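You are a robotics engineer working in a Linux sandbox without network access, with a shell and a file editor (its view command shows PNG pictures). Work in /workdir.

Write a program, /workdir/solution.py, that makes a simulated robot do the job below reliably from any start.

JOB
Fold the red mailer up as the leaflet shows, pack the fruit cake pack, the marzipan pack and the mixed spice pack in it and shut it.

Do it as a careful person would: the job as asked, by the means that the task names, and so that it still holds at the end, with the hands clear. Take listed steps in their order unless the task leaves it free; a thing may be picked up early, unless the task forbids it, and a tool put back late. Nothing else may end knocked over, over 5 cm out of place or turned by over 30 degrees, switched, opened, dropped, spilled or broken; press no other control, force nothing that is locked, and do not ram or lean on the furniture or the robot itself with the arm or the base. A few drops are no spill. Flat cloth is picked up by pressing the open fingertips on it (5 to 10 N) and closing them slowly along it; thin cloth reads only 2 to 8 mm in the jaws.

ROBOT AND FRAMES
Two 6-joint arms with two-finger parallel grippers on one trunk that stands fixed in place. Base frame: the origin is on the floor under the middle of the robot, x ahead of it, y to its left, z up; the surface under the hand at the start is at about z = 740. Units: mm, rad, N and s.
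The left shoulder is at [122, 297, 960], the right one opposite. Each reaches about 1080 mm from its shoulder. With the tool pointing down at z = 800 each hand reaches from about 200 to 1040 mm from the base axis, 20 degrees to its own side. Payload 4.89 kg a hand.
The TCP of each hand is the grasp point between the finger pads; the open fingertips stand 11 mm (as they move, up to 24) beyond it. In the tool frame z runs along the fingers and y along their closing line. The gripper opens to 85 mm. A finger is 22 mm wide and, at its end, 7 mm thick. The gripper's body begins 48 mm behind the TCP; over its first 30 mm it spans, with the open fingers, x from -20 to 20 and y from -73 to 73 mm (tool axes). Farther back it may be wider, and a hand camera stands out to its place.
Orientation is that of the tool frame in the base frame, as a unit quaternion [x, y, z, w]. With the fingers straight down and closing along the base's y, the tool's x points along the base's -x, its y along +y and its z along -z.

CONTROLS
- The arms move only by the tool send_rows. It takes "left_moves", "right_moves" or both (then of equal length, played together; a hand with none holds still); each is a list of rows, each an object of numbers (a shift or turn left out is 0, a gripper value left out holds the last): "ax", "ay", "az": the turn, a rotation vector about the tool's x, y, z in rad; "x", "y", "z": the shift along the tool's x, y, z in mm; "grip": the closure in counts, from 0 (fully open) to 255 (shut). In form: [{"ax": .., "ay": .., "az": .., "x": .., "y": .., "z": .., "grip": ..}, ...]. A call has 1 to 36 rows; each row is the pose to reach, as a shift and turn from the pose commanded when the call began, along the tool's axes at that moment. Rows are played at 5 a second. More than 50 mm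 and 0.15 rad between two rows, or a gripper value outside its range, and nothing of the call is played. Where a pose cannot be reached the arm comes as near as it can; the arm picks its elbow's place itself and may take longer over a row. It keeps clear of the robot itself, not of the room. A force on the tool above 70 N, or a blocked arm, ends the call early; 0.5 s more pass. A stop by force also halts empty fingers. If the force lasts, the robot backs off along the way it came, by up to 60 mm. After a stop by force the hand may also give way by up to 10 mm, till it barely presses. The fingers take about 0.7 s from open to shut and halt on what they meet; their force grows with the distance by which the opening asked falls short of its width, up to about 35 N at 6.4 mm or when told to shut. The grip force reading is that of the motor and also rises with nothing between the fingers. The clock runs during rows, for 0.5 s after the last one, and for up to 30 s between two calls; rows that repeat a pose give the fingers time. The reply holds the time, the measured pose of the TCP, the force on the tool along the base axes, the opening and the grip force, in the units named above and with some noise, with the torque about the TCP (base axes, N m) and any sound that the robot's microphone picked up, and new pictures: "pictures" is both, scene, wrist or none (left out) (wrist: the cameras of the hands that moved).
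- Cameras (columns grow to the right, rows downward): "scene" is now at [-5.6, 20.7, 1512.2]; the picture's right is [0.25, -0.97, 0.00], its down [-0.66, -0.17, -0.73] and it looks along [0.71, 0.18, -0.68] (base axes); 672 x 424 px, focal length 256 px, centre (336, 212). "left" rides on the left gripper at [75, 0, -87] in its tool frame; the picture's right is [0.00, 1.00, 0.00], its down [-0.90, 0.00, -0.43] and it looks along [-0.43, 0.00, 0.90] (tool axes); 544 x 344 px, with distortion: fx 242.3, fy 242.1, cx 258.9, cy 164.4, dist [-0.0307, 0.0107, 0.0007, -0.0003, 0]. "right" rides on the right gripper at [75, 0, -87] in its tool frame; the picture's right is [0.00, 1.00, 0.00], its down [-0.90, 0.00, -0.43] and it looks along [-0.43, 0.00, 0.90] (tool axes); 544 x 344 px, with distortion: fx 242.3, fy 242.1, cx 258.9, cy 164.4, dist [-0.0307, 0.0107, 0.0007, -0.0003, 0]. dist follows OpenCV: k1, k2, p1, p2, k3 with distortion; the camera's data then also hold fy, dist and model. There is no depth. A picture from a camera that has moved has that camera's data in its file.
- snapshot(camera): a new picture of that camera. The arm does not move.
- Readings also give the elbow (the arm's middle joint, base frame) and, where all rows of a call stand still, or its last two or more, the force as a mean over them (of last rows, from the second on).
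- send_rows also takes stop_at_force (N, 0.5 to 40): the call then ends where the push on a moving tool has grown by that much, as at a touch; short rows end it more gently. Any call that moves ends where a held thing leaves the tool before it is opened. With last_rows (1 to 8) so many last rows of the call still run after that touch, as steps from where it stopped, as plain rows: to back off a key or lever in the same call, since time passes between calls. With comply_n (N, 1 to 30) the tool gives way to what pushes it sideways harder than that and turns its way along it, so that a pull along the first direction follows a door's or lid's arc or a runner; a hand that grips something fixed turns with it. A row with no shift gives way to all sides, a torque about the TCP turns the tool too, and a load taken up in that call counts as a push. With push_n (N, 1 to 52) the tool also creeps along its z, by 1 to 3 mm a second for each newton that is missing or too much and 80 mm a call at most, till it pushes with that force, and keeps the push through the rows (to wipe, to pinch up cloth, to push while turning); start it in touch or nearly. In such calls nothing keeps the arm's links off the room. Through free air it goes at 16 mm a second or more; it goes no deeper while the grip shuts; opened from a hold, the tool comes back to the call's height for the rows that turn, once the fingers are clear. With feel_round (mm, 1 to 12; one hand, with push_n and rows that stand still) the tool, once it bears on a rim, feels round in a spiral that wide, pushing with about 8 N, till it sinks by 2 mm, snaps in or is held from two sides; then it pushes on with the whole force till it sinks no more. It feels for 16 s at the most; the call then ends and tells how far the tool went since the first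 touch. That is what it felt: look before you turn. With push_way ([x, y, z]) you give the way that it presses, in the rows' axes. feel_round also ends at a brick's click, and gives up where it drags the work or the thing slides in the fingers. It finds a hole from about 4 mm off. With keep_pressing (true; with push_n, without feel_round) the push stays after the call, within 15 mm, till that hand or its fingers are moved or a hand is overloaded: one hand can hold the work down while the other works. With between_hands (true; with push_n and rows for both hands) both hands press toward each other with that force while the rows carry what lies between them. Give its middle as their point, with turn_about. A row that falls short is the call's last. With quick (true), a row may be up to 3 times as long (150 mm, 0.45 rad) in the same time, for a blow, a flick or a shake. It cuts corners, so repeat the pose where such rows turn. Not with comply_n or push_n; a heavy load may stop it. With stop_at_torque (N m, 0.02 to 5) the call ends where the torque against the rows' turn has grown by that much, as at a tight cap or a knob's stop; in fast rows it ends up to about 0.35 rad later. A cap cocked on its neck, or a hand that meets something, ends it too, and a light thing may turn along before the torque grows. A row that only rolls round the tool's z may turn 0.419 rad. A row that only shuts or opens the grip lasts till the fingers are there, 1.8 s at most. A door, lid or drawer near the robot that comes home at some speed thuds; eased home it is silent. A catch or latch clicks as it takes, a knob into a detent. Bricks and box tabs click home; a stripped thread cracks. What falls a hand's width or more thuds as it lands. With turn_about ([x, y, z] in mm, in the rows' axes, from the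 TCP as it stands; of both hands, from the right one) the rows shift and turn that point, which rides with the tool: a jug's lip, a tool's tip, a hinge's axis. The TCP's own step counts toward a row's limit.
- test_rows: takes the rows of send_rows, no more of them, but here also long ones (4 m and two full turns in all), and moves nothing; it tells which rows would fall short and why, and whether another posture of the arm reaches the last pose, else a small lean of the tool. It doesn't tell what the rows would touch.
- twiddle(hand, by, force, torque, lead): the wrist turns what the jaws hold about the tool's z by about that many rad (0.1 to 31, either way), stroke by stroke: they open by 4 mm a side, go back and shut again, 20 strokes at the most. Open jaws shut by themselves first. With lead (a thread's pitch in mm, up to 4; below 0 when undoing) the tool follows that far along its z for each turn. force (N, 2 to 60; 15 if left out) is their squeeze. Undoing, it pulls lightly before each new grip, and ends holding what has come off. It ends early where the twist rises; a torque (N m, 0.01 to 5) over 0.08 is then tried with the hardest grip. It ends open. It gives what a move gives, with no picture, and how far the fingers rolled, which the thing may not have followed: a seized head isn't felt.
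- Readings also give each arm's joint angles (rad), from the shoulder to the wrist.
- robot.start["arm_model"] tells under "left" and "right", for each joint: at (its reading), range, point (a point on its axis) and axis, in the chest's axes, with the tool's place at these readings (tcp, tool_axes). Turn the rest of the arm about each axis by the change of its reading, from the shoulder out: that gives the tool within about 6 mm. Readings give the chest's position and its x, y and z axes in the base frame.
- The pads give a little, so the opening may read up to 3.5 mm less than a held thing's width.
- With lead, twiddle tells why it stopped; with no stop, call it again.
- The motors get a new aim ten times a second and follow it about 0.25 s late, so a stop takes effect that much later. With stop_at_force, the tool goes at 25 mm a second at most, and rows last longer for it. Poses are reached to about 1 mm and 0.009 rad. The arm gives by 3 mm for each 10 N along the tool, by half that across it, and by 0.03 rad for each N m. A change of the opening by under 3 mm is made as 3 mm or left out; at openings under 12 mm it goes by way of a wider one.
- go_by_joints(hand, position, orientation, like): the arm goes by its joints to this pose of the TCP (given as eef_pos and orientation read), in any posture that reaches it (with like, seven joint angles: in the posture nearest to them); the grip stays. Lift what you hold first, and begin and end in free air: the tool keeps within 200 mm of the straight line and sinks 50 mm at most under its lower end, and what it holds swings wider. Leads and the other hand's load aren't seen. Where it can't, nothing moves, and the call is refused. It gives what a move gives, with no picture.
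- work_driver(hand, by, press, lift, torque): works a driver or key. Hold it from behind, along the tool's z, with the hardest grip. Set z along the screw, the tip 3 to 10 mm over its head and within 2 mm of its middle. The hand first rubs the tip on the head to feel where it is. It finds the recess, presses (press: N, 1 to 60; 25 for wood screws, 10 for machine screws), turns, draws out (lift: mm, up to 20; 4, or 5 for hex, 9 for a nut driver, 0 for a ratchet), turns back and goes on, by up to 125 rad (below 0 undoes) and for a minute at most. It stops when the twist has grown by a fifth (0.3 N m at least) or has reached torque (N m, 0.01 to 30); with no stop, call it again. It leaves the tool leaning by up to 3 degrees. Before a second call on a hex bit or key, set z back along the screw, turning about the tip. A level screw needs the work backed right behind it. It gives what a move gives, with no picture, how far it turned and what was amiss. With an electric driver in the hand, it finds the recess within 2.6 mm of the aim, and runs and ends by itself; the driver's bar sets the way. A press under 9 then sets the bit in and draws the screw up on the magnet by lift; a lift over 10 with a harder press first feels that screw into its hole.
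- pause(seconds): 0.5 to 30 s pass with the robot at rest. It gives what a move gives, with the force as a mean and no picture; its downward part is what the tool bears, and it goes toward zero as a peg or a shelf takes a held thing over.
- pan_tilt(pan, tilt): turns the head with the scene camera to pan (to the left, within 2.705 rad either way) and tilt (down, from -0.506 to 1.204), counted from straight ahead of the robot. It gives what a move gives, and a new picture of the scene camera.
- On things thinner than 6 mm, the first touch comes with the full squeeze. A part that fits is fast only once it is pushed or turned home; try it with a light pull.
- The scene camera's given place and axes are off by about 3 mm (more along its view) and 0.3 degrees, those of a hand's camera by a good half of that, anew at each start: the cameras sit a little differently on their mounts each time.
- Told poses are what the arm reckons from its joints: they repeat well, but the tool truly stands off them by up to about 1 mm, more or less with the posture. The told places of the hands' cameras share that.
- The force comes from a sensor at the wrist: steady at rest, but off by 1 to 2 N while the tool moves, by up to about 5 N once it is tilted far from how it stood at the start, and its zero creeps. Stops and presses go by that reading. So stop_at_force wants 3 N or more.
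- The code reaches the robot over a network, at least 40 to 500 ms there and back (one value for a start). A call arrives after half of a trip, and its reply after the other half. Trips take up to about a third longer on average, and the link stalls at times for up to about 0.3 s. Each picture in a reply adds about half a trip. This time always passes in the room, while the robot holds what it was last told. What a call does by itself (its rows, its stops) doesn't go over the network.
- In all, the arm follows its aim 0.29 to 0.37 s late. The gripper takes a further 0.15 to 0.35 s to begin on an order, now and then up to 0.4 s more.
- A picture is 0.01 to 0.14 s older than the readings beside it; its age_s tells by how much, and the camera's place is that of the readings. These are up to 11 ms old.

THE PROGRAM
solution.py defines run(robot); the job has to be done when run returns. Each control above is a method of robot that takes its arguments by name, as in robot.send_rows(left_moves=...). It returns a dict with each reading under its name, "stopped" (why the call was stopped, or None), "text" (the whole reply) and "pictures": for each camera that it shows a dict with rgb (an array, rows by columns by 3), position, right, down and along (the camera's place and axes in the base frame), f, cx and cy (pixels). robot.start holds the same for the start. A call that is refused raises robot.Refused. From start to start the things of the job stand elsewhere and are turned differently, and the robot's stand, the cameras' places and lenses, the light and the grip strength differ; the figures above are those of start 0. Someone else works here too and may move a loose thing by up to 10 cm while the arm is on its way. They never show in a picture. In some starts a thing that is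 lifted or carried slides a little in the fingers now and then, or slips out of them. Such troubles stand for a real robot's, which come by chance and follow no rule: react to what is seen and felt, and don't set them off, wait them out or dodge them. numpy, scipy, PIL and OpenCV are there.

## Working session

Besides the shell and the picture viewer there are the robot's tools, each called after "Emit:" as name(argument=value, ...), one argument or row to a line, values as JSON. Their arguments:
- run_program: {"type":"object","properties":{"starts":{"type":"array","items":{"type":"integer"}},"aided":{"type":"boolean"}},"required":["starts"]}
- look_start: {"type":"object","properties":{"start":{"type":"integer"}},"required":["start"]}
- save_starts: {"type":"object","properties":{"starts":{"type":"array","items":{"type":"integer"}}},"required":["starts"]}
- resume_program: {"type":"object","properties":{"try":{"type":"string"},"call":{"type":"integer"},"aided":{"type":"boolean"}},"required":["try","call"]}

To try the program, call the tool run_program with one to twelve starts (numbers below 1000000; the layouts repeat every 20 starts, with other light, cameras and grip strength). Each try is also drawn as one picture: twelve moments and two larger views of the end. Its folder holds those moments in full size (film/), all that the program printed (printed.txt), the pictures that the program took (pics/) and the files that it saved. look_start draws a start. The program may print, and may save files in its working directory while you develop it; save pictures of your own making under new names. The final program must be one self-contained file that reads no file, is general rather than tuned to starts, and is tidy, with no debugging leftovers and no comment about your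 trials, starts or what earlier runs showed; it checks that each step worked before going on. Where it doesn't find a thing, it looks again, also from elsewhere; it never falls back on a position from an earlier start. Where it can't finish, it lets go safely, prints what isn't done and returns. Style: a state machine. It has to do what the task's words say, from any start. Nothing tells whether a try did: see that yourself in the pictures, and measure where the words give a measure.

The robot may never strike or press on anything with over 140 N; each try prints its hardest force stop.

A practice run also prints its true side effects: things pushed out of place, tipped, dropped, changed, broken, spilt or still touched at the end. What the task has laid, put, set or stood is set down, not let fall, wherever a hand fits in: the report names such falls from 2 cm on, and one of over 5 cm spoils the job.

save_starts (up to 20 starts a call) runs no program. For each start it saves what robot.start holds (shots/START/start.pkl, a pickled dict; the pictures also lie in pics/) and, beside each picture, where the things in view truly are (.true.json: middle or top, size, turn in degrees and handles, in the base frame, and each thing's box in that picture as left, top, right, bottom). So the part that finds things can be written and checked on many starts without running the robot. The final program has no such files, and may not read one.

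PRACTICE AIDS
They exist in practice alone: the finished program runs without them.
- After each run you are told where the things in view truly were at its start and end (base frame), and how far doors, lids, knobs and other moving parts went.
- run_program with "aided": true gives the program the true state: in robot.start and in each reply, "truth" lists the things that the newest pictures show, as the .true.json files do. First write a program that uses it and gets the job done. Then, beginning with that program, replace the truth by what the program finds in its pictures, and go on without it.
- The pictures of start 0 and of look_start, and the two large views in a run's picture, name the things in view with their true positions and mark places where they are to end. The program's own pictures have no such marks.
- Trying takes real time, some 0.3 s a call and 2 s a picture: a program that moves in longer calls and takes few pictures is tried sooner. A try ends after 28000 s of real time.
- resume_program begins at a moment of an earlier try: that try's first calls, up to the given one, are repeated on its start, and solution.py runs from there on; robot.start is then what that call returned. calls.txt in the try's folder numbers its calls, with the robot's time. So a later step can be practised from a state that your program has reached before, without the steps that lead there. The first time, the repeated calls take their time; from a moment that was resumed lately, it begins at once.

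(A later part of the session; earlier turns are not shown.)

```bash
cd /workdir; cat src/f_pack.py src/g_lid.py; cat dev/dbg.py
```

```text
# For each pack: where it is set down in the mailer, where it is pushed from there, and its turn.
STOWAGE = {SPICE: ((24, -12), (56, -12), 90), MARZIPAN: ((-14, 0), (-14, 32), 0), CAKE: ((-23, -15), (-23, -15), 0)}
# Other places that the fingers get at, for when a pack has fallen into the mailer and lies in the way.
SPARE_STOWAGE = [((u, v), (u, v), crosswise) for crosswise in (0, 90) for u in range(-28, 29, 7) for v in (-2, 3)]


class Grasp:
    """A way to hold a pack: where the camera points seen from its length, and the tilt towards the camera."""

    def __init__(self, hand, camera, tilt):
        self.hand, self.camera, self.tilt = hand, camera, tilt

    def span(self, pack):
        return pack.size[1] if self.camera % 180 == 0 else pack.size[0]

    def opening(self, pack):
        return min(85.0, self.span(pack) + 26)

    def height(self, pack):
        """How far above the pack's underside the fingertips stand. The cake is held high, to clear the front wall."""
        return (19.0 if pack.name == CAKE and not self.tilt else 6.0) + FACE * np.sin(np.radians(self.tilt))

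    def pose(self, pack):
        """The pose in which the fingertips stand beside the pack."""
        camera, height = heading(pack.yaw + self.camera), self.height(pack)
        axes = tool(camera, camera, self.tilt)
        tips = pack.foot + UP * height - camera * np.tan(np.radians(self.tilt)) * (pack.size[2] - height) / 2
        return Pose(tips + axes[:, 2] * draw_back(self.span(pack)), axes)


class Packer(Workplace):
    """The moves that handle the packs."""

    def grasps(self, pack, for_packing=False):
        """The grasps that the arms can take, the better ones first."""
        hands = sorted(HANDS, key=lambda hand: np.linalg.norm(self.rig.arm[hand].foot - pack.foot))
        ways = [(0, 180)] if for_packing or pack.name == CAKE else [(0, 180), (90, 270)]
        neighbours = room(footprint([other_pack.sheets()[0][0] for other_pack in self.packs.values()
                                     if other_pack.name != pack.name]) == 0)
        walls = room(footprint([corners for corners in self.box.corners() if corners[:, 2].max() > TABLE + 35]) == 0)
        for tilt in (0,) if for_packing else (0, 20, 32, 42):
            for cameras in ways:
                for hand in hands:
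                    home = self.rig.arm[hand].foot - pack.foot
                    grasp = Grasp(hand, max(cameras, key=lambda angle: heading(pack.yaw + angle) @ home), tilt)
                    pose = grasp.pose(pack)
                    fingers, knuckles = ([pose.tip + pose.axes[:, 1] * sign * (grasp.opening(pack) / 2 + out)
                                          for sign in (1, -1)] for out in (4, 22))
                    if min(lookup(neighbours, fingers).min(), lookup(walls, knuckles).min()) >= 15 and all(
                            self.suits(hand, pose.moved(UP * lift), bend) for lift, bend in ((0, 0.35), (70, 0.2))):
                        yield grasp

    def close_look(self, name, grasp):
        """Finds a pack again from right above it."""
        before, clearance = self.packs[name], 240 if self.box.folds["back wall"] > 20 else 130
        for height in (110, 190):
            hover = self.rig.arm[grasp.hand].raised(grasp.pose(before), TABLE + height)
            views = self.look({grasp.hand: hover.gripping(counts(grasp.opening(before)))}, clearance, "wrist")
            if self.spot_pack(name, views, before.foot):
                break
            clearance = 0
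        else:
            self.search(name)
            raise Setback(f"the {name} was not where it had been")
        pack = self.packs[name]
        pack.yaw = before.yaw + wrap(pack.yaw - before.yaw, 180)
        if np.linalg.norm(pack.foot - before.foot) > 30 or abs(pack.yaw - before.yaw) > 25:
            raise Setback(f"the {name} has been moved")
        return pack

    def take(self, name, grasp):
        """Picks a pack up gently."""
        rig, hand = self.rig, grasp.hand
        self.make_way(other(hand))
        pack = self.close_look(name, grasp)
        pose, span = grasp.pose(pack), grasp.span(pack)
        rig.move(hand, pose.moved(UP * 55), pose.moved(UP * 32))
        if not rig.move(hand, pose, step=8, stop_at_force=5):
            raise Setback(f"the fingers met the {name}")
        rig.move(hand, pose.gripping(counts(span - 2.3)), dwell=5)
        if abs(rig.width(hand) - span) > 3 or rig.reply[hand + "_finger_force"] < 2:
            rig.move(hand, pose.gripping(counts(grasp.opening(pack))), dwell=3)
            raise Setback(f"the {name} is not in the fingers")
        self.held, self.trail = (pack, grasp), []
        rig.move(hand, pose.moved(UP * 36), step=15)

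    def below_hand(self):
        """Where the pack in the hand would stand if it went straight down."""
        pack, grasp = self.held
        now = self.rig.measured(grasp.hand)
        return Pack(pack.name, (*now.tip[:2], TABLE), bearing(now.axes[:, 1]) + 90 - grasp.camera)

    def still_held(self):
        if self.held and self.rig.reply[self.held[1].hand + "_finger_force"] < 1.5:
            self.packs[self.held[0].name], self.held = self.below_hand(), None
        return self.held is not None

    def convey(self, path, **options):
        """Carries the pack through these poses, and keeps them in mind for the way back."""
        pack, grasp = self.held
        self.trail += [self.rig.aim[grasp.hand], *path]
        self.rig.move(grasp.hand, *path, step=35, **options)
        if not self.still_held():
            raise Setback(f"the {pack.name} has slipped out")

    def set_down(self, place, tolerance=14.0):
        """Lowers the pack from over that place until it stands, and lets go of it."""
        rig, grasp = self.rig, self.held[1]
        pose = grasp.pose(place)
        rig.move(grasp.hand, pose.moved(-UP * 0.5), step=5, stop_at_force=4)
        now = rig.aim[grasp.hand]
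        if now.tip[2] > pose.tip[2] + tolerance:
            raise Setback(f"something is under the {place.name}")
        rig.move(grasp.hand, now.gripping(counts(grasp.span(place) + 5)), dwell=3)
        self.held, self.packs[place.name] = None, place
        rig.reach(grasp.hand, now.moved(UP * 30), now.moved(UP * 68), step=25)

    def put_back(self):
        """Takes the pack back the way it came, unless that has failed already, and sets it down."""
        hand, trail, self.trail = self.held[1].hand, self.trail, []
        if trail:
            now, points = self.rig.aim[hand], np.array([pose.tip[:2] for pose in trail])
            gaps = np.linalg.norm(points - now.tip[:2], axis=1)
            leg = np.argmin(gaps[:-1] + gaps[1:] - np.linalg.norm(np.diff(points, axis=0), axis=1))
            self.rig.move(hand, now.moved(UP * max(0.0, trail[leg].tip[2] - now.tip[2])), *trail[leg::-1], step=35)
        self.set_down(self.below_hand(), np.inf)

    def parking(self, pack, grasp, free):
        """The nearest of the free places at which the pack can be set down, and picked up again for packing."""
        arm, free = self.rig.arm[grasp.hand], np.min([free, self.table.inside - 12, self.table.clear - 30], axis=0)
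        free -= pack.radius
        for other_pack in self.packs.values():
            if other_pack.name != pack.name:
                free = np.minimum(free, distance_to(other_pack.foot) - 125)
        cells = PLAN[(free > 0) & (distance_to(arm.foot) < 850) & (distance_to(arm.foot) > 450)][::3]
        costs = (np.linalg.norm(cells - pack.foot[:2], axis=1) + 0.5 * np.linalg.norm(cells - self.spot[:2], axis=1)
                 + 8 * np.maximum(pack.radius + 55 - lookup(self.table.inside, cells), 0))
        for cell in cells[np.argsort(costs)][::5][:60]:
            place = Pack(pack.name, (*cell, TABLE), bearing(arm.foot[:2] - cell) - grasp.camera)
            if self.suits(grasp.hand, grasp.pose(place), 0.5) and any(self.grasps(place, for_packing=True)):
                return place
        return None

    def park(self, name, free):
        """Moves a pack, low over the table, to a place at which the plan of free room has enough of it."""
        for grasp in self.grasps(self.packs[name]):
            place = self.parking(self.packs[name], grasp, free)
            if place:
                self.take(name, grasp)
                above = grasp.pose(place).moved(UP * (36 if self.box.folds["front wall"] < 20 else 70))
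                self.convey(self.rig.route(grasp.hand, above, above.tip[2] - TABLE))
                self.set_down(place)
                return
        raise Trouble(f"the {name} cannot be moved to a free place")

    def pile(self, centre, yaw, length, width):
        """How high the packs in the mailer stand within that rectangle."""
        ring, height = cv2.boxPoints((centre[:2], (length, width), yaw)), TABLE + CARD
        for name in self.packed:
            top = self.packs[name].sheets()[0][0]
            if cv2.intersectConvexConvex(ring, np.float32(top[:, :2]))[0] > 0:
                height = max(height, top[0, 2])
        return height

    def berth(self, name, grasp):
        """The place in the mailer for a pack, and the point to which it is pushed from there."""
        box, (length, width, tall), options = self.box, PACK_SIZES[name], []
        for start, goal, crosswise in [STOWAGE[name], *SPARE_STOWAGE]:
            camera = box.way(0, -1) if crosswise else box.way(side_of(grasp.hand), 0)
            place = Pack(name, box.at(*start), bearing(camera) - grasp.camera)
            floor = place.foot[2] = self.pile(place.foot, place.yaw, length + 4, width + 4)
            borne = all(self.pile(place.foot + 7 * heading(angle), 0, 1, 1) == floor for angle in range(0, 360, 60))
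            fingers = self.pile(place.foot, place.yaw, 2 * FACE + 2, width + 22) < floor + grasp.height(place)
            if borne and fingers and floor + tall < TABLE + WALL_HEIGHT - 3:
                free = self.pile(box.at(*goal), place.yaw, length, width) == floor == TABLE + CARD
                options.append((floor, place, box.at(*goal) if free else place.foot))
        if not options:
            raise Trouble(f"there is no room left for the {name}")
        return min(options, key=lambda option: option[0])[1:]

    def stow(self, grasp, place):
        """Takes a pack round the side of the mailer, under the lid's flaps, and sets it down inside."""
        self.take(place.name, grasp)
        rig, box, hand, pose = self.rig, self.box, grasp.hand, grasp.pose(place)
        (u, v), (far, deep) = box.local(place.foot), box.local(self.packs[place.name].foot)
        side = np.sign(far)

        def over(at_u, at_v, height):
            return pose.moved(box.at(at_u, at_v, height) - place.foot)

        if abs(far) < 230:
            self.convey([rig.aim[hand].moved(box.at(side * 230, deep) - box.at(far, deep))])
        self.convey([*rig.route(hand, over(side * 190, -45, 39), 0), over(side * 165, -45, 80), over(u, -45, 80),
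                     over(u, v, 80)], dwell=1, pictures="wrist")
        shift = self.slide_in_fingers(place, TABLE + 80)
        if np.linalg.norm(shift) > 13:
            raise Setback(f"the {place.name} is not held by its middle")
        rig.move(hand, rig.aim[hand].moved(-shift))
        self.set_down(Pack(place.name, place.foot - shift, place.yaw))
        self.packs[place.name] = place

    def slide_in_fingers(self, place, height):
        """How far the pack, held at that height over its place, sits off the middle of the fingers."""
        seen = find_pack(self.views(), place.name, distance_to(place.foot) < 90, height, place.foot)
        along = heading(place.yaw)
        return along * (0.0 if seen is None else (seen.foot - place.foot) @ along)

    def nudge(self, hand, pack, goal, gap):
        """Pushes a pack along the floor, to where the open fingers would not fit between it and the wall."""
        rig, box = self.rig, self.box
        sideways = abs(heading(pack.yaw) @ box.way(0, 1)) > 0.7
        way = box.way(1, 0) if sideways else box.way(0, 1)
        behind = pack.foot - way * (pack.size[1] / 2 + FACE) + UP * 5
        first = Pose(behind - way * gap, tool(box.way(0, -1)), counts(0 if sideways else 26))
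        last = first.moved(way * (gap + way @ (goal - pack.foot)))
        rig.reach(hand, *[first.moved(UP * 66)] * 4, first.moved(UP * 26))
        if rig.move(hand, first, step=5, stop_at_force=4):
            rig.move(hand, last, last, last.moved(-way * 4), step=7)
            self.packs[pack.name] = Pack(pack.name, goal + UP * CARD, pack.yaw)
        rig.reach(hand, rig.aim[hand].moved(UP * 66), step=25)

    def spot_inside(self, hand, name):
        """Looks into the mailer from straight above. Tells whether the pack is seen there."""
        rig, box, before = self.rig, self.box, self.packs[name]
        now = rig.aim[hand]
        if np.linalg.norm(box.local(now.tip)) < HALF_LENGTH:
            rig.move(hand, now.moved(box.way(0, -1) * max(0.0, box.local(now.tip)[1] + 45)))
        views = self.look({hand: Pose(box.at(0, -45, 170), tool(box.way(side_of(hand), 0)), OPEN)}, 170, "wrist")
        pack = find_pack(views, name, footprint(box.corners()[:1]) > 0, max(before.foot[2], TABLE + CARD), before.foot)
        if pack is None or np.any(np.abs(box.local(pack.foot)) > (HALF_LENGTH - 15, HALF_WIDTH - 10)):
            return False
        self.packs[name] = pack
        return True


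# Place of the fingertips along the lid and before it, their opening, and how far the lid gives.
SQUEEZE_PATH = ((122, 26, 56, 0), (100, 26, 56, 1), (88, 28, 56, 2), (74, 30, 54, 2), (63, 29, 40, 4), (52, 18.5, 21, 5))


class Closer(Folder):
    """The moves that fold the lid's flaps and shut the mailer."""

    def steady(self, hand):
        """Presses on the top of a side wall, clear of the lid's way."""
        rig, box, side = self.rig, self.box, side_of(hand)
        out = box.way(side, 0)
        axes = tool(out, out, 25)
        pose = Pose(box.at(side * HALF_LENGTH, -8, WALL_HEIGHT + CARD) + axes[:, 0] * 3, axes, SHUT)
        rig.reach(hand, *rig.route(hand, pose.backed(60), 170), pose.backed(6))
        self.bear_down(hand, pose, 38, unit(-UP - out * 0.25))

    def hold_floor(self, hand):
        """Presses on the floor of the tray, leaning out over the side wall."""
        rig, box, side = self.rig, self.box, side_of(hand)
        pose = Pose(box.at(-side * 8, -12, CARD + 3), tool(box.way(0, -1), box.way(side, 0), 22), SHUT)
        rig.reach(hand, *rig.route(hand, pose.backed(90), 190), pose.backed(15), pose.moved(UP * 4))
        self.bear_down(hand, pose, 32)

    def fork(self, hand, wide, path):
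        """Slips the fingers over a flap, and takes it through the poses with a little play."""
        rig = self.rig
        rig.reach(hand, *rig.route(hand, wide.backed(55), wide.tip[2] + 70 - TABLE))
        rig.move(hand, wide, step=25)
        rig.move(hand, wide.towards(path[0], 0.5).gripping(counts(28)), *[path[0].gripping(counts(14))] * 2, path[0],
                 dwell=3, step=15, loose=True)
        rig.move(hand, *path[1:], step=20, swing=0.11, loose=True)
        rig.wait(3.0)
        back = len(path) // 2
        rig.move(hand, *path[-2:back - 1:-1], loose=True)
        wide = path[back].gripping(counts(36))
        rig.reach(hand, wide, wide, wide, wide.backed(55), loose=True)

    def swing_wing(self, hand):
        """Swings a wing of the lid to just past square."""
        box, side, wing = self.box, side_of(hand), f"{hand} lid wing"
        path = []
        for angle in np.linspace(0, 110, 9):
            stage = box.folded({"back wall": 90, "lid": -10, wing: angle})
            across, along = stage.frame(wing)[0].T[:2]
            fingers, camera = (side * across * np.cos(a) + along * np.sin(a) for a in np.radians((215, -55)))
            path.append(Pose(stage.point(wing, side * 103, 184), aiming(fingers, camera), counts(6)))
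        self.fork(hand, Pose(box.point(wing, side * 103, 188), path[0].axes, counts(55)), path)

    def squeeze_wing(self, hand):
        """Squeezes a wing against the lid, so that it springs back nearly to square."""
        rig, box, side = self.rig, self.box, side_of(hand)
        path = []
        for u, front, opening, give in SQUEEZE_PATH:
            stage = box.folded({"lid": box.folds["lid"] + give})
            along, ahead = box.folded({"back wall": 90, "lid": -12}).frame("lid")[0].T[1:]
            fingers = turn(ahead, side * 25) @ box.way(-side, 0)
            tip = stage.point("lid", side * u, 178) + ahead * (front - opening / 2) + fingers * draw_back(opening)
            path.append(Pose(tip, aiming(fingers, -along), counts(opening)))
        rig.reach(hand, *rig.route(hand, path[0].backed(20), 0), path[0])
        rig.move(hand, *path[1:], step=9, loose=True)
        rig.wait(4.0)
        wide = path[-1].gripping(counts(66))
        rig.reach(hand, wide, wide, wide.backed(90), step=25, loose=True)

    def fold_tuck(self, hand):
        """Swings the tuck flap forwards, pushing the lid back meanwhile."""
        box, side = self.box, side_of(hand)
        rest, path = box.folds["lid"] + box.folds["back wall"] - 90, []
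        for pitch in np.linspace(0, 84, 9):
            lid = rest + (-32 - rest) * pitch / 84
            stage = box.folded({"back wall": 90, "lid": lid, "tuck flap": pitch - lid})
            axes = turn(box.way(1, 0), pitch) @ tool(box.way(side, 0))
            path.append(Pose(stage.point("tuck flap", side * 46, 250), axes, counts(6)))
        self.fork(hand, Pose(box.point("tuck flap", side * 46, 257), path[0].axes, counts(60)), path)

    def astride(self, hand, rear, front):
        """Pose with the fingertips at two points, one before the other."""
        y = unit(front - rear)
        x = self.box.way(side_of(hand), 0)
        z = np.cross(x, y)
        z *= -np.sign(z[2])
        opening = np.linalg.norm(front - rear)
        return Pose((rear + front) / 2 + z * draw_back(opening), np.column_stack([x, np.cross(z, x), z]), counts(opening))

    def close_lid(self, hand):
        """Brings the lid down with one finger while the other steers the tuck flap in behind the front wall."""
        rig, box, u = self.rig, self.box, -side_of(hand) * 18
        rest, ahead = np.clip(box.folds["tuck flap"], 45, 75), box.way(0, -1)

        def outside(lid, name, v, gap=0.0, tuck=0.0):
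            stage = box.folded({"lid": lid, "tuck flap": tuck})
            return stage.point(name, u, v) - stage.frame(name)[0][:, 2] * (CARD / 2 + gap)

        def wide(lid, rise):
            rear = outside(lid, "lid", 215)
            return self.astride(hand, rear, rear + arc(80, ahead, rise))

        clear = min(box.folds["lid"] - 12, 30)
        path = [wide(clear, max(14, clear))] + [wide(lid, rise) for lid, rise in ((8, 10), (20, 22), (30, 30)) if lid > clear]
        for lid, tuck, v, gap in ((40, rest, 265, 12), (47, rest + 4, 265, 1), (50, 80, 265, 0), (52, 97, 265, 0),
                                  (55, 114, 263, 0), (62, 114, 259, 0), (67, 113, 254, 0), (73, 107, 250, 0)):
            path.append(self.astride(hand, outside(lid, "lid", 210, 1), outside(lid, "tuck flap", v, gap, tuck)))
        rig.reach(hand, *rig.route(hand, path[0].moved(UP * 60), 260))
        rig.move(hand, *path, step=12, swing=0.1, loose=True)
        rear = [outside(lid, "lid", 212) for lid in (75, 78, 84, 90)]
        rig.move(hand, *[self.astride(hand, point, point + arc(opening, ahead, rise))
                         for point, opening, rise in zip(rear, (44, 50, 50, 50), (-20, -5, 0, 0))], step=5, loose=True)
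        rig.wait(3.0)
        rig.reach(hand, rig.aim[hand].moved(UP * 50), loose=True)

    def press_lid(self, hand):
        """Presses the lid home. Tells whether it went down level with the walls."""
        rig, box = self.rig, self.box
        pose = Pose(box.at(0, -38, WALL_HEIGHT + 10), tool(box.way(side_of(hand), 0)), SHUT)
        rig.reach(hand, *rig.route(hand, pose.moved(UP * 70), 0), dwell=2)
        rig.move(hand, pose, step=8)
        rig.push(hand, -UP, 16, dwell=20)
        height = rig.measured(hand).tip[2] - TABLE
        rig.reach(hand, pose.moved(UP * 90))
        return height < WALL_HEIGHT + 7


# ---- development harness ----
import sys, time, pickle, base64, zlib, traceback
np.set_printoptions(precision=1, suppress=True, linewidth=200)
FALLBACK, MAX_SETBACKS, STOP_AT, SKIP = False, 6, None, ('run', 'play', 'move', 'reach', 'push', 'wait', 'call', 'send_rows', 'pause', '<module>', 'pan_tilt')
def short(k):
    for a, b in (('red mailer ', ''), ('left ', 'L'), ('right ', 'R'), ('wall top', 'top'), (' wall', ''), ('front ear', 'fe'), ('back ear', 'be'), ('lid wing', 'wing'), (' flap', '')): k = k.replace(a, b)
    return k
class Spy:
    def __init__(s, robot, n=0):
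        s.robot, s.start, s.Refused, s.n, s.T, s.shown, s.t, s.fresh = robot, robot.start, robot.Refused, n, {}, {}, 0, set()
        s.f = open('trace.txt', 'w'); s.take(robot.start); s.cpu = time.process_time()
    def log(s, *a): print(*a, file=s.f, flush=True)
    def take(s, r):
        out = []; s.fresh = set()
        for t in r.get('truth') or []:
            k = t['name']; s.T[k] = t; s.fresh.add(k)
            if 'now' in t:
                if abs(t['now'] - s.shown.get(k, 0)) > 1.5: s.shown[k] = t['now']; out.append(f"{short(k)}={t['now']:.0f}")
            elif k == 'red mailer' or k in PACK_SIZES:
                v = np.r_[t['centre'], t['yaw'], t['tilt']]
                if np.abs(v - s.shown.get(k, 0)).max() > 1.1: s.shown[k] = v; out.insert(0, f"{k.split()[-2 if k in PACK_SIZES else -1][:4]}({' '.join(f'{x:.0f}' for x in v[:4 + (v[4] > 0)])})")
        return ' '.join(out)
    def call(s, name, kw):
        f, names = sys._getframe(2), []
        while f and f.f_code.co_name != 'run':
            if f.f_code.co_name not in SKIP and f.f_code.co_name not in names: names.append(f.f_code.co_name)
            f = f.f_back
        cpu = time.process_time() - s.cpu
        try: r = getattr(s.robot, name)(**kw)
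        except s.Refused as e: s.log('REFUSED', e); raise
        s.n += 1; s.t = r['time_s']; s.cpu = time.process_time()
        hands = [h for h in HANDS if h + '_moves' in kw]
        opt = ''.join(h[0].upper() for h in hands) + str(len(kw[hands[0] + '_moves'])) if hands else name
        if kw.get('pictures') or name == 'pan_tilt': opt += ' pics'
        if 'push_n' in kw: opt += f" p{kw['push_n']:.0f}"
        ex = [re.sub(r'stopped in |; the commanded.*|the ', '', l)[:110] for l in r['text'].split('\n') if l and not l.startswith(('left_', 'right_', 'chest', 'head', 'time_s', 'left joints', 'right joints', 'stops so', 'picture', 'scene', 'left:', 'right:'))]
        F = ' '.join(h[0] + str(np.round(r[h + '_ft_force']).astype(int).tolist()).replace(' ', '') for h in HANDS if np.linalg.norm(r[h + '_ft_force']) > 4.5)
        W = ' '.join(f"w{r[h + '_gripper_width']:.0f}{'/%.1f' % r[h + '_finger_force'] if r[h + '_finger_force'] > 1 else ''} z{Rig.measured(type('X', (), {'reply': r}), h).tip[2] - 740:.0f}" for h in hands[:1])
        s.log(s.n, f'{s.t:.0f}s', '/'.join(names[:2][::-1]), opt, W, F, s.take(r), f'cpu{cpu:.0f}' if cpu > 3 else '', ex or '')
        return r
    def send_rows(s, **kw): return s.call('send_rows', kw)
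    def pause(s, **kw): return s.call('pause', kw)
    def pan_tilt(s, **kw): return s.call('pan_tilt', kw)
    def box(s):
        m = s.T['red mailer']
        return Mailer(vec(*m['centre'][:2], 740), m['yaw'], {k[11:]: t['now'] for k, t in s.T.items() if 'now' in t and 'mailer' in k})
class Abort(Exception): pass
def freeze(job):
    b = job.box
    return dict(table=job.table and vars(job.table), box=b and (b.centre, b.yaw, b.folds), spot=job.spot, packs={k: (p.foot, p.yaw) for k, p in job.packs.items()},
                rest={k: v for k, v in vars(job).items() if k not in ('table', 'box', 'spot', 'packs', 'rig', 'spy', 'held', 'setbacks', 'trail') and not callable(v)}, T=job.spy.T)
def thaw(job, d):
    job.table = Table.__new__(Table); vars(job.table).update(d['table']); job.box = Mailer(*d['box']); job.spot = d['spot']
    job.packs = {k: Pack(k, *v) for k, v in d['packs'].items()}; vars(job).update(d['rest']); job.spy.T = d['T'] | job.spy.T
class Dev(Job):
    def __init__(s, robot, n=0):
        s.spy = Spy(robot, n); super().__init__(s.spy); s.setbacks = 0
        for name in s.STATES: setattr(s, name, s.traced(name, getattr(s, name)))
    def traced(s, name, f):
        def call():
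            if name == STOP_AT: raise Abort(name)
            s.spy.log(f'== {name} after call {s.spy.n}')
            open(f'state_{s.spy.n}.pkl', 'wb').write(zlib.compress(pickle.dumps(freeze(s))))
            try: return f()
            except (Setback, Trouble) as e:
                s.spy.log('!!', name, repr(e)[:200]); s.setbacks += 1
                if s.setbacks > MAX_SETBACKS: raise Abort(repr(e))
                raise
        return call
    def measure(s, views, anywhere=False):
        guess = s.box; exp = dict(s.expected); t0 = time.process_time()
        open(f'fit_{s.spy.n}.pkl', 'wb').write(pickle.dumps((guess.centre, guess.yaw, guess.folds, s.springy, exp, s.spy.T, s.spy.fresh)))
        ok = super().measure(views, anywhere)
        if 'red mailer' not in s.spy.T:
            s.spy.log('   fit', ok, s.box.centre[:2], f'{s.box.yaw:.1f}', {short(k): round(s.box.folds[k]) for k in s.springy}); return ok
        true = s.spy.box(); d = true.local(s.box.centre); a = wrap(s.box.yaw - true.yaw)
        off = {k: (round(s.box.folds[k]), round(true.folds[k])) for k in PANELS if abs(s.box.folds[k] - true.folds[k]) > 4}
        bad = {k: v[1] for k, v in off.items() if abs(v[0] - v[1]) > 12 and 'red mailer ' + k in s.spy.fresh}
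        wrong = not ok or np.linalg.norm(d) > 6 or abs(a) > 3 or bad
        s.spy.log('   fit', ok, d, f'{a:.1f}', {short(k) + '?' * ('red mailer ' + k not in s.spy.fresh): v for k, v in off.items()}, f'{time.process_time() - t0:.1f}s', 'WRONG' if wrong else '')
        if FALLBACK and wrong and (ok or anywhere) and 'red mailer' in s.spy.fresh:
            s.box = s.box.folded(s.expected).placed(true.centre, s.box.yaw - a).folded({k: true.folds[k] for k in PANELS if 'red mailer ' + k in s.spy.fresh})
            s.springy, s.expected = list(dict.fromkeys([*s.springy, *s.expected])), {}
            return True
        return ok
    def report(s, tag, name, pack):
        t = s.spy.T.get(name)
        s.spy.log('  ', tag, name.split()[-2], None if pack is None else (pack.foot[:2] - t['centre'][:2], round(wrap(pack.yaw - t['yaw'], 180), 1)) if t else (pack.foot[:2], round(pack.yaw)),
                  s.box.local(pack.foot) if pack is not None and tag == 'inside' else '')
    def spot_pack(s, name, views, near=None):
        ok = super().spot_pack(name, views, near); s.report('pack', name, s.packs[name] if ok else None); return ok
    def spot_inside(s, hand, name):
        ok = super().spot_inside(hand, name); s.report('inside', name, s.packs[name] if ok else None); return ok
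    def slide_in_fingers(s, place, height):
        d = super().slide_in_fingers(place, height); t = s.spy.T.get(place.name); a = heading(place.yaw)
        s.spy.log('   slide', f'{d @ a:.1f}', t and f"true {(vec(*t['centre']) - place.foot) @ a:.1f}"); return d
def run(robot):
    job = Dev(robot, RESUME[0] if 'RESUME' in globals() else 0)
    try:
        if 'RESUME' in globals():
            thaw(job, pickle.loads(zlib.decompress(base64.b64decode(RESUME[2])))); job.run(RESUME[1])
        else: job.run()
    except Abort as e: print('abort', e)
    except Exception: print(traceback.format_exc()[-900:]); job.spy.log(traceback.format_exc())
    print('calls', job.spy.n, 'time', job.spy.t)
```

```bash
cd /workdir; for d in runs/054_*; do echo "=== $d"; grep -n 'WRONG\|!!\|None\|inside\|slide ' $d/trace.txt | cut -c1-220; tail -3 $d/trace.txt | cut -c1-250; done
```

```text
=== runs/054_start20
353:   slide -0.7 true -1.0
358:266 815s pack/spot_inside R1 w41 z79    
359:267 819s spot_inside/look R18 pics w85 z170    
360:   inside spice (array([-0.9,  1.2]), np.float64(0.3)) [ 23.3 -12.9]
365:272 830s pack/spot_inside R1 w0/28.6 z74    
366:273 834s spot_inside/look R18 pics w85 z170    
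367:   inside spice (array([-1. ,  0.6]), np.float64(0.0)) [ 56.4 -13.3]
376:   slide -0.4 true 0.3
381:284 859s pack/spot_inside R2 w40 z77    
382:285 861s spot_inside/look R7 pics w85 z170    
383:   inside marzipan (array([-0.2,  0.8]), np.float64(-2.0)) [-15.5   0.5]
388:290 871s pack/spot_inside R1 w26 z74    
389:291 875s spot_inside/look R18 pics w85 z170    
390:   inside marzipan (array([0.4, 1.2]), np.float64(-0.4)) [-15.8  32.7]
399:   slide 0.0 true -3.5
404:302 905s pack/spot_inside R1 w49 z89    
405:303 907s spot_inside/look R6 pics w85 z170    
406:   inside cake (array([-1. ,  2.9]), np.float64(-0.2)) [-22.3 -13.3]
431:   fit True [-0.7  1. ] -0.1 {'lid': (128, 92), 'tuck?': (77, 88), 'Lwing': (94, 89)} 0.2s WRONG
323 973s observe/look LR23 w85 z269    
324 975s observe/look LR6 pics w85 z279    
   fit True [-0.7  1. ] -0.1 {'lid': (128, 92), 'tuck?': (77, 88), 'Lwing': (94, 89)} 0.2s WRONG
=== runs/054_start23
76:   fit True [3.2 0.8] -0.5 {'Rfe': (-2, -20)} 0.2s WRONG
320:   slide 0.9 true 1.1
325:245 765s pack/spot_inside L1 w42 z77    
326:246 770s spot_inside/look L18 pics w85 z170    
327:   inside spice (array([-3.1,  0.1]), np.float64(-1.0)) [ 23.4 -14.9]
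332:251 781s pack/spot_inside L1 w0/14.3 z74    
333:252 785s spot_inside/look L18 pics w85 z170    
334:   inside spice (array([-3.3, -0.6]), np.float64(-1.6)) [ 57.8 -14.6]
344:!! pack Setback('stopped in row 11 (right hand): the held thing left the tool; the commanded pose is now the measured one')
361:   slide 0.0 true -2.3
366:275 847s pack/spot_inside R1 w40 z76    
367:276 849s spot_inside/look R7 pics w85 z170    
368:   inside marzipan (array([-1.5,  4.6]), np.float64(-0.0)) [-16.3  -0.8]
373:281 860s pack/spot_inside R1 w26 z73    
374:282 865s spot_inside/look R18 pics w85 z170    
375:   inside marzipan (array([-0.7,  4.6]), np.float64(-0.2)) [-16.2  31.6]
384:!! pack Setback('stopped in row 3 (left hand): the held thing left the tool; the commanded pose is now the measured one')
399:   slide -2.2 true -0.5
404:303 926s pack/spot_inside L1 w49 z88    
405:304 928s spot_inside/look L6 pics w85 z170    
406:   inside cake (array([-2.4, -0.9]), np.float64(-0.2)) [-21.2 -17.7]
323 995s observe/look LR23 w85 z271    
324 997s observe/look LR6 pics w85 z281    
   fit True [3.5 2.8] -0.2 {'lid': (84, 92), 'tuck?': (82, 88)} 0.1s 
=== runs/054_start25
33:!! clear_table Setback('the mixed spice pack is not in the fingers')
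320:   slide -3.0 true 0.7
325:245 798s pack/spot_inside L1 w42 z76    
326:246 803s spot_inside/look L18 pics w85 z170    
327:   inside spice (array([-0.8,  0.8]), np.float64(-2.7)) [24.5 -8.9]
332:251 814s pack/spot_inside L1 w0/16.2 z74    
333:252 819s spot_inside/look L18 pics w85 z170    
334:   inside spice (array([-0.4, -3.5]), np.float64(1.5)) [61.4 -9.5]
343:   slide -1.6 true -3.3
348:263 848s pack/spot_inside L2 w39 z80    
349:264 851s spot_inside/look L7 pics w85 z170    
350:   inside marzipan (array([-0.8,  1.7]), np.float64(-0.4)) [-14.3   0.6]
355:269 862s pack/spot_inside L1 w26 z74    
356:270 867s spot_inside/look L18 pics w85 z169    
357:   inside marzipan (array([-0.2,  0.9]), np.float64(-0.3)) [-13.7  30.6]
366:   slide 1.7 true 2.2
371:281 895s pack/spot_inside L1 w49 z88    
372:282 898s spot_inside/look L6 pics w85 z170    
373:   inside cake (array([-1.2,  1. ]), np.float64(0.1)) [-23.8 -15.3]
398:   fit True [ 0.2 -2. ] 0.2 {'lid': (131, 92), 'tuck?': (84, 88), 'Rwing': (95, 89)} 0.2s WRONG
302 968s observe/look LR23 w85 z271 l[0,-4,-2] r[-4,-3,0]   
303 970s observe/look LR6 pics w85 z280 l[0,-5,-3] r[-4,-3,0]   
   fit True [ 0.2 -2. ] 0.2 {'lid': (131, 92), 'tuck?': (84, 88), 'Rwing': (95, 89)} 0.2s WRONG
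=== runs/054_start27
51:!! front_wall Setback('stopped in row 5 (right hand): the force on the tool passed its limit at 70 N (the readings are from after the stop); the commanded pose is now the measured one')
325:   slide -1.5 true -0.6
330:250 753s pack/spot_inside R1 w41 z76    
331:251 757s spot_inside/look R18 pics w85 z171    
332:   inside spice (array([-1.2, -0. ]), np.float64(1.5)) [ 23.8 -11.6]
337:256 768s pack/spot_inside R1 w0/21.5 z74    
338:257 772s spot_inside/look R18 pics w85 z171    
339:   inside spice (array([-1.1, -0.8]), np.float64(0.2)) [ 57.1 -12. ]
349:   slide 0.0 true 0.1
354:269 799s pack/spot_inside R1 w40 z77    
355:270 801s spot_inside/look R7 pics w85 z170    
356:   inside marzipan (array([-0.2,  1.1]), np.float64(-1.7)) [-15.   -0.9]
361:275 813s pack/spot_inside R1 w26 z74    
362:276 817s spot_inside/look R18 pics w85 z170    
363:   inside marzipan (array([-0.1,  1.2]), np.float64(0.2)) [-15.7  32. ]
373:   slide -0.6 true -1.8
378:288 847s pack/spot_inside L1 w49 z88    
379:289 849s spot_inside/look L6 pics w85 z170    
380:   inside cake (array([ 0.3, -1.5]), np.float64(0.4)) [-23.3 -15. ]
308 915s observe/look LR23 w85 z270 r[-2,0,-4]   
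309 916s observe/look LR6 pics w85 z280    
   fit True [-0.4  0.7] 0.1 {'tuck?': (82, 88)} 0.1s 
=== runs/054_start28
357:   slide -0.4 true 0.8
362:269 839s pack/spot_inside R1 w41 z76    
363:270 843s spot_inside/look R18 pics w85 z171    
364:   inside spice (array([1.7, 0.4]), np.float64(0.4)) [ 22.7 -11.1]
369:275 854s pack/spot_inside R1 w0/27.1 z74    
370:276 858s spot_inside/look R18 pics w85 z170    
371:   inside spice (array([2.3, 0.2]), np.float64(0.4)) [ 56.5 -11.1]
380:   slide 0.2 true -0.3
385:287 889s pack/spot_inside R1 w40 z76    
386:288 891s spot_inside/look R7 pics w85 z170    
387:   inside marzipan (array([2.5, 2.2]), np.float64(-0.7)) [-15.2   2.4]
392:293 901s pack/spot_inside R1 w26 z75    
393:294 906s spot_inside/look R18 pics w85 z170    
394:   inside marzipan (array([4.1, 2.7]), np.float64(0.3)) [-15.3  34.8]
403:   slide 0.0 true 0.1
408:305 936s pack/spot_inside R1 w49 z88    
409:306 938s spot_inside/look R6 pics w85 z170    
410:   inside cake (array([1.9, 1.8]), np.float64(-0.4)) [-24.5 -10.6]
325 1003s observe/look LR23 w85 z270    
326 1005s observe/look LR6 pics w85 z280    
   fit True [ 1.1 -0.6] -0.6 {'tuck?': (82, 88)} 0.2s 
=== runs/054_start29
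309:   slide -0.1 true -2.4
314:241 767s pack/spot_inside L1 w42 z77    
315:242 772s spot_inside/look L18 pics w85 z170    
316:   inside spice (array([-1.7, -2.3]), np.float64(-2.8)) [ 25.6 -15.4]
321:247 783s pack/spot_inside L1 w0/29.1 z74    
322:248 788s spot_inside/look L18 pics w85 z170    
323:   inside spice (array([-0.7, -3.4]), np.float64(-1.5)) [ 60.3 -16. ]
332:   slide 1.2 true 2.2
337:259 817s pack/spot_inside L2 w40 z76    
338:260 819s spot_inside/look L7 pics w85 z170    
339:   inside marzipan (array([-1. , -2.1]), np.float64(0.2)) [-13.3   0.1]
344:265 830s pack/spot_inside L1 w26 z74    
345:266 835s spot_inside/look L18 pics w85 z170    
346:   inside marzipan (array([-0.3, -0.7]), np.float64(0.0)) [-14.7  31.6]
355:   slide -0.2 true -1.5
360:277 863s pack/spot_inside L1 w49 z87    
361:278 865s spot_inside/look L6 pics w85 z170    
362:   inside cake (array([-0.4, -1.6]), np.float64(0.1)) [-23.  -15.8]
297 934s observe/look LR23 w85 z269    
298 936s observe/look LR6 pics w85 z280    
   fit True [1.2 0.8] 0.0 {'lid': (86, 91), 'tuck?': (84, 88)} 0.1s 
=== runs/054_start31
370:   slide 1.3 true -0.7
375:275 886s pack/spot_inside R1 w40 z76    
376:276 890s spot_inside/look R18 pics w85 z171    
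377:   inside spice (array([ 0.4, -0.8]), np.float64(0.4)) [25.5 -9. ]
382:281 901s pack/spot_inside R1 w0/15.1 z75    
383:282 906s spot_inside/look R18 pics w85 z171    
384:   inside spice (array([ 1.1, -1.5]), np.float64(-1.0)) [58.8 -9. ]
392:!! pack Setback('the marzipan pack is not in the fingers')
409:   slide -0.4 true -2.2
414:303 966s pack/spot_inside R2 w39 z76    
415:304 968s spot_inside/look R7 pics w85 z170    
416:   inside marzipan (array([ 0.3, -2.9]), np.float64(-2.7)) [-13.2   1.8]
421:309 980s pack/spot_inside R1 w26 z74    
422:310 984s spot_inside/look R18 pics w85 z170    
423:   inside marzipan (array([ 2.1, -0.9]), np.float64(-0.7)) [-14.   33.4]
432:   slide 0.0 true 0.5
437:321 1015s pack/spot_inside R1 w49 z88    
438:322 1017s spot_inside/look R6 pics w85 z170    
439:   inside cake (array([ 0.2, -1.5]), np.float64(-0.2)) [-21.9 -13.9]
464:   fit True [-0.1  0.7] 0.5 {'lid': (131, 92), 'Rwing': (95, 89), 'Lwing': (96, 89)} 0.2s WRONG
342 1086s observe/look LR23 w85 z270 r[-1,4,2]   
343 1088s observe/look LR6 pics w85 z280 r[-2,4,2]   
   fit True [-0.1  0.7] 0.5 {'lid': (131, 92), 'Rwing': (95, 89), 'Lwing': (96, 89)} 0.2s WRONG
=== runs/054_start32
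324:   slide -0.9 true 0.4
329:250 823s pack/spot_inside R1 w42 z77    
330:251 827s spot_inside/look R18 pics w85 z170    
331:   inside spice (array([1.5, 0.9]), np.float64(1.3)) [24.6 -9. ]
336:256 839s pack/spot_inside R1 w0/29.3 z75    
337:257 844s spot_inside/look R18 pics w85 z170    
338:   inside spice (array([2.1, 0.6]), np.float64(0.2)) [57.5 -8.9]
347:   slide 1.0 true 1.5
352:268 874s pack/spot_inside R1 w40 z76    
353:269 876s spot_inside/look R7 pics w85 z171    
354:   inside marzipan (array([1.9, 1.9]), np.float64(0.6)) [-14.8   3.4]
359:274 888s pack/spot_inside R1 w26 z74    
360:275 893s spot_inside/look R18 pics w85 z170    
361:   inside marzipan (array([2.3, 1.8]), np.float64(0.4)) [-14.6  34.4]
371:   slide 3.0 true 1.2
376:287 926s pack/spot_inside L1 w49 z88    
377:288 928s spot_inside/look L6 pics w85 z170    
378:   inside cake (array([ 1.9, -0.4]), np.float64(-0.5)) [-23.9 -13.1]
308 1000s observe/look LR23 w85 z270    
309 1003s observe/look LR6 pics w85 z280    
   fit True [-1.1 -1.5] 0.3 {'tuck?': (82, 88)} 0.1s 
=== runs/054_start33
326:   slide -2.2 true -0.8
331:252 790s pack/spot_inside L1 w42 z80    
332:253 795s spot_inside/look L17 pics w85 z171    
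333:   inside spice (array([-0.1, -1. ]), np.float64(-0.4)) [ 25.1 -10. ]
338:258 806s pack/spot_inside L1 w0/26.4 z74    
339:259 810s spot_inside/look L18 pics w85 z171    
340:   inside spice (array([ 0.9, -1.3]), np.float64(1.4)) [ 58.  -10.4]
350:   slide 2.8 true 0.9
355:271 843s pack/spot_inside R1 w40 z76    
356:272 846s spot_inside/look R7 pics w85 z171    
357:   inside marzipan (array([-1.6,  2.5]), np.float64(0.2)) [-14.5  -1.6]
362:277 857s pack/spot_inside R1 w26 z73    
363:278 861s spot_inside/look R18 pics w85 z169    
364:   inside marzipan (array([-0.7,  3.5]), np.float64(0.6)) [-15.2  31. ]
374:   slide -1.9 true -1.1
379:290 893s pack/spot_inside L1 w49 z88    
380:291 895s spot_inside/look L6 pics w85 z170    
381:   inside cake (array([ 1.1, -1.3]), np.float64(0.9)) [-22.4 -14.7]
406:   fit True [-1.1  0.5] -0.2 {'lid': (129, 92), 'tuck?': (81, 88), 'Lwing': (95, 89)} 0.2s WRONG
311 964s observe/look LR23 w85 z271    
312 966s observe/look LR6 pics w85 z280    
   fit True [-1.1  0.5] -0.2 {'lid': (129, 92), 'tuck?': (81, 88), 'Lwing': (95, 89)} 0.2s WRONG
=== runs/054_start35
81:   fit True [-1.1 -0.9] 0.3 {'Lfe': (-6, -20)} 0.2s WRONG
324:   slide -2.0 true -0.9
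329:250 792s pack/spot_inside R1 w42 z75    
330:251 796s spot_inside/look R18 pics w85 z169    
331:   inside spice (array([ 0.3, -0.5]), np.float64(-0.0)) [24.2 -9.8]
336:256 807s pack/spot_inside R1 w0/20.2 z74    
337:257 812s spot_inside/look R18 pics w85 z170    
338:   inside spice (array([ 1.1, -0.1]), np.float64(-1.2)) [ 58.3 -10.3]
347:   slide -0.8 true -1.1
352:268 844s pack/spot_inside R2 w39 z76    
353:269 846s spot_inside/look R7 pics w85 z170    
354:   inside marzipan (array([ 1.1, -1.2]), np.float64(-1.2)) [-12.3   3.1]
359:274 857s pack/spot_inside R1 w26 z74    
360:275 862s spot_inside/look R18 pics w85 z170    
361:   inside marzipan (array([2.7, 1.4]), np.float64(-0.9)) [-15.1  34.7]
371:   slide 0.0 true 2.0
376:287 890s pack/spot_inside R1 w49 z88    
377:288 892s spot_inside/look R6 pics w85 z171    
378:   inside cake (array([1.4, 1.3]), np.float64(-0.8)) [-23. -13.]
402:   fit True [-1.  -0.3] -0.3 {'lid': (128, 92), 'tuck?': (78, 88), 'Lwing': (95, 89)} 0.2s WRONG
307 961s observe/look LR23 w85 z271 l[0,2,-6]   
308 963s observe/look LR6 pics w85 z280 l[0,2,-7]   
   fit True [-1.  -0.3] -0.3 {'lid': (128, 92), 'tuck?': (78, 88), 'Lwing': (95, 89)} 0.2s WRONG
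```

```bash
cd /workdir; sed -n 335,362p runs/054_start23/trace.txt | cut -c1-260; echo; sed -n 376,392p runs/054_start23/trace.txt | cut -c1-260; echo ----; sed -n 35,70p runs/054_start27/trace.txt | cut -c1-260; echo; for d in runs/054_*; do echo "$d $(grep -c 'roll_side.*p52' $d/trace.txt) $(grep -c click $d/trace.txt)"; done
```

```text
== pack after call 252
253 789s take/make_way L13 w85 z260    
254 793s close_look/look R16 pics w60 z110    
   pack marzipan (array([3.9, 0.4]), np.float64(-0.1)) 
255 795s stow/take R3 w60 z37    
256 797s stow/take R4 w60 z5    
257 799s stow/take R6 w34/5.7 z5    
258 801s stow/take R3 w34/5.7 z41  marz(867 -175 784 -163)  
259 804s stow/convey R25 pics w31 z43  marz(776 -121 749 -120)  ['row 11 (right hand): held thing left tool']
!! pack Setback('stopped in row 11 (right hand): the held thing left the tool; the commanded pose is now the measured one')
260 805s withdraw/release R4 w60 z45    
261 807s withdraw/release R3 w60 z145    
262 812s observe/look LR25 w85 z279    
263 814s observe/look LR4 pics w85 z279    
   fit True [2.1 4. ] -0.1 {} 0.1s 
   pack cake (array([-5.6, -6.2]), np.float64(6.9)) 
   pack marzipan (array([ 1.6, -3.2]), np.float64(-0.5)) 
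== pack after call 263
264 819s take/make_way L18 w85 z260    
265 826s close_look/look R26 pics w60 z110    
   pack marzipan (array([2. , 1.9]), np.float64(0.1)) 
266 827s stow/take R3 w60 z37    
267 829s stow/take R4 w60 z5    
268 832s stow/take R6 w34/5.5 z5    
269 833s stow/take R3 w34/5.5 z41  marz(776 -121 785 -120)  
270 838s stow/convey R19 pics w34/5.3 z85  marz(698 139 829 -79)  
   slide 0.0 true -2.3
271 839s pack/stow R1 w34/5.3 z85    

== pack after call 282
283 870s take/make_way R19 w85 z261    
284 874s close_look/look L19 pics w70 z110    
   pack cake (array([-0.8, -2.8]), np.float64(0.2)) 
285 876s stow/take L2 w70 z49    
286 878s stow/take L4 w70 z17    
287 880s stow/take L6 w44/4.4 z17  cake(848 769 755 -26)  
288 882s stow/take L3 w42 z53  cake(847 765 755 -24)  ['row 3 (left hand): held thing left tool']
!! pack Setback('stopped in row 3 (left hand): the held thing left the tool; the commanded pose is now the measured one')
289 884s withdraw/release L4 w60 z55    
290 885s withdraw/release L3 w60 z155    
291 890s observe/look LR24 pics w85 z280    
   fit True [3.  3.5] -0.1 {} 0.1s 
   pack cake (array([-4.8, -6.4]), np.float64(4.5)) 
== pack after call 291
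292 895s take/make_way R17 w85 z260    
293 902s close_look/look L26 pics w70 z110    
----
22 63s park/set_down R4 w41 z72    
23 70s observe/look LR33 pics w85 z280    
   fit True [-0.7 -0.7] 0.2 {} 0.1s 
   pack cake (array([-0.4,  2.1]), np.float64(-2.4)) 
   pack marzipan (array([ 0.3, -0.7]), np.float64(-0.0)) 
   pack spice (array([ 1.7, -1. ]), np.float64(-0.8)) 
== clear_table after call 23
== front_wall after call 23
24 75s front_wall/hold R10 w0/16.5 z15    
25 76s hold/bear_down R2 p35 w0/16.4 z11 r[-5,-3,12]   
26 79s observe/look L5 pics w85 z280 r[-11,-5,34]   
   fit True [-1.3  0.7] 0.2 {} 0.1s 
27 85s fold_front_wall/prise L23 w0/21.2 z133 r[-10,-5,33]   
28 87s fold_front_wall/prise L6 w0/21.6 z3 r[-9,-4,35]   
29 88s fold_front_wall/prise L1 w0/22.0 z-0 r[-9,-4,35]   
30 90s fold_front_wall/prise L9 p16 w0/22.0 z-2 r[-2,-3,3] mail(726 273 741 -156)  ['row 5 (right hand): force on tool passed its limit at 70 N (readings are from after stop)']
!! front_wall Setback('stopped in row 5 (right hand): the force on the tool passed its limit at 70 N (the readings are from after the stop); the commanded pose is now the measured one')
31 92s withdraw/release L4 w0/21.5 z2    
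32 93s withdraw/release L3 w0/21.7 z103    
33 95s withdraw/release R4 w0/16.7 z11    
34 96s withdraw/release R3 w0/16.4 z100    
35 102s observe/look LR25 w85 z273    
36 104s observe/look LR5 pics w85 z280    
   fit True [-0.7 -0.1] 0.4 {} 0.2s 
   pack cake (array([-0.5,  2. ]), np.float64(-1.9)) 
   pack marzipan (array([ 0.3, -0.7]), np.float64(-0.1)) 
   pack spice (array([ 1.5, -0.4]), np.float64(-2.5)) 
== front_wall after call 36
37 108s front_wall/hold R10 w0/21.6 z15    
38 109s hold/bear_down R2 p35 w0/16.4 z11 r[-4,-2,12]   
39 112s observe/look L5 pics w85 z280 r[-11,-5,34]   
   fit True [-0.5  0. ] 0.5 {} 0.1s 
40 119s fold_front_wall/prise L23 w0/20.8 z133 r[-9,-4,33]   
41 121s fold_front_wall/prise L6 w0/20.3 z3 r[-8,-4,35]   
42 122s fold_front_wall/prise L1 w0/20.5 z0 r[-8,-3,35]   
43 124s fold_front_wall/prise L9 p16 w0/17.4 z-0 l[-7,17,3] r[-5,-7,34] mail(729 273 741 -156)  

runs/054_start20 2 2
runs/054_start23 3 2
runs/054_start25 2 2
runs/054_start27 2 2
runs/054_start28 2 2
runs/054_start29 2 2
runs/054_start31 2 2
runs/054_start32 2 2
runs/054_start33 3 2
runs/054_start35 3 2
```

```bash
cd /workdir; ls runs/054_start23 | grep -v 'fit_\|state_'; cat runs/054_start23/printed.txt; ls runs/054_start23/pics | wc -l; ls runs/054_start23/film
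```

```text
calls.txt
film
film.png
pics
printed.txt
solution.py
trace.txt
Setback in packing: stopped in row 11 (right hand): the held thing left the tool; the commanded pose is now the measured one
Setback in packing: stopped in row 3 (left hand): the held thing left the tool; the commanded pose is now the measured one
The mailer is folded, packed and shut.
calls 324 time 996.8
172
00_0s.png
01_52s.png
02_91s.png
03_143s.png
04_202s.png
05_303s.png
06_405s.png
07_556s.png
08_653s.png
09_774s.png
10_891s.png
11_997s.png
```

```bash
cd /workdir; cat dev/sub.py; cat dev/mk.sh; cat dev/g.sh; cat /tmp/t_spy.py | head -30; cp -r src /tmp/src_054
```

```text
def sub(f,*pairs):
    s=open(f).read()
    for a,b in zip(pairs[::2],pairs[1::2]):
        assert s.count(a)==1,(f,s.count(a),a); s=s.replace(a,b)
    open(f,'w').write(s)
#!/bin/bash
# mk.sh file... : solution.py = sources + dev hooks + the given dev files
cd /workdir; cat src/*.py dev/dbg.py "$@" > solution.py
cd /workdir; (python3 dev/ghost.py 0 1 2 3 4 5 6 7 8 9 > g1.txt 2>&1 &  python3 dev/ghost.py 10 11 12 13 14 15 16 17 18 19 > g2.txt 2>&1; wait); cat g1.txt g2.txt | grep -v '^The mailer' | sed "s/'arms -5 lid_flaps.fold_tuck.fork',\?//; s/'right wall [456][0-9] lid_flaps.squeeze_wing',\?//" | grep -v '^ *\[ *\]$' | cut -c1-300
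import sys,os,pickle,json
os.makedirs('/tmp/w',exist_ok=True); os.chdir('/tmp/w')
src=open('/workdir/solution.py').read(); g={'__name__':'x'}; exec(compile(src,'sol','exec'),g)
import numpy as np
from scipy.spatial.transform import Rotation
class R:
    class Refused(Exception): pass
    def __init__(s):
        s.start=pickle.load(open('/workdir/shots/9/start.pkl','rb')); s.start['truth']=json.load(open('/workdir/shots/9/pics/000_scene.true.json'))['things']; s.n=0
    def send_rows(s,**kw):
        s.n+=1; r=dict(s.start); r['stopped']=None; r['text']='time_s: 3\nheard: x'; return r
    pause=pan_tilt=send_rows
g['run'](R())
```

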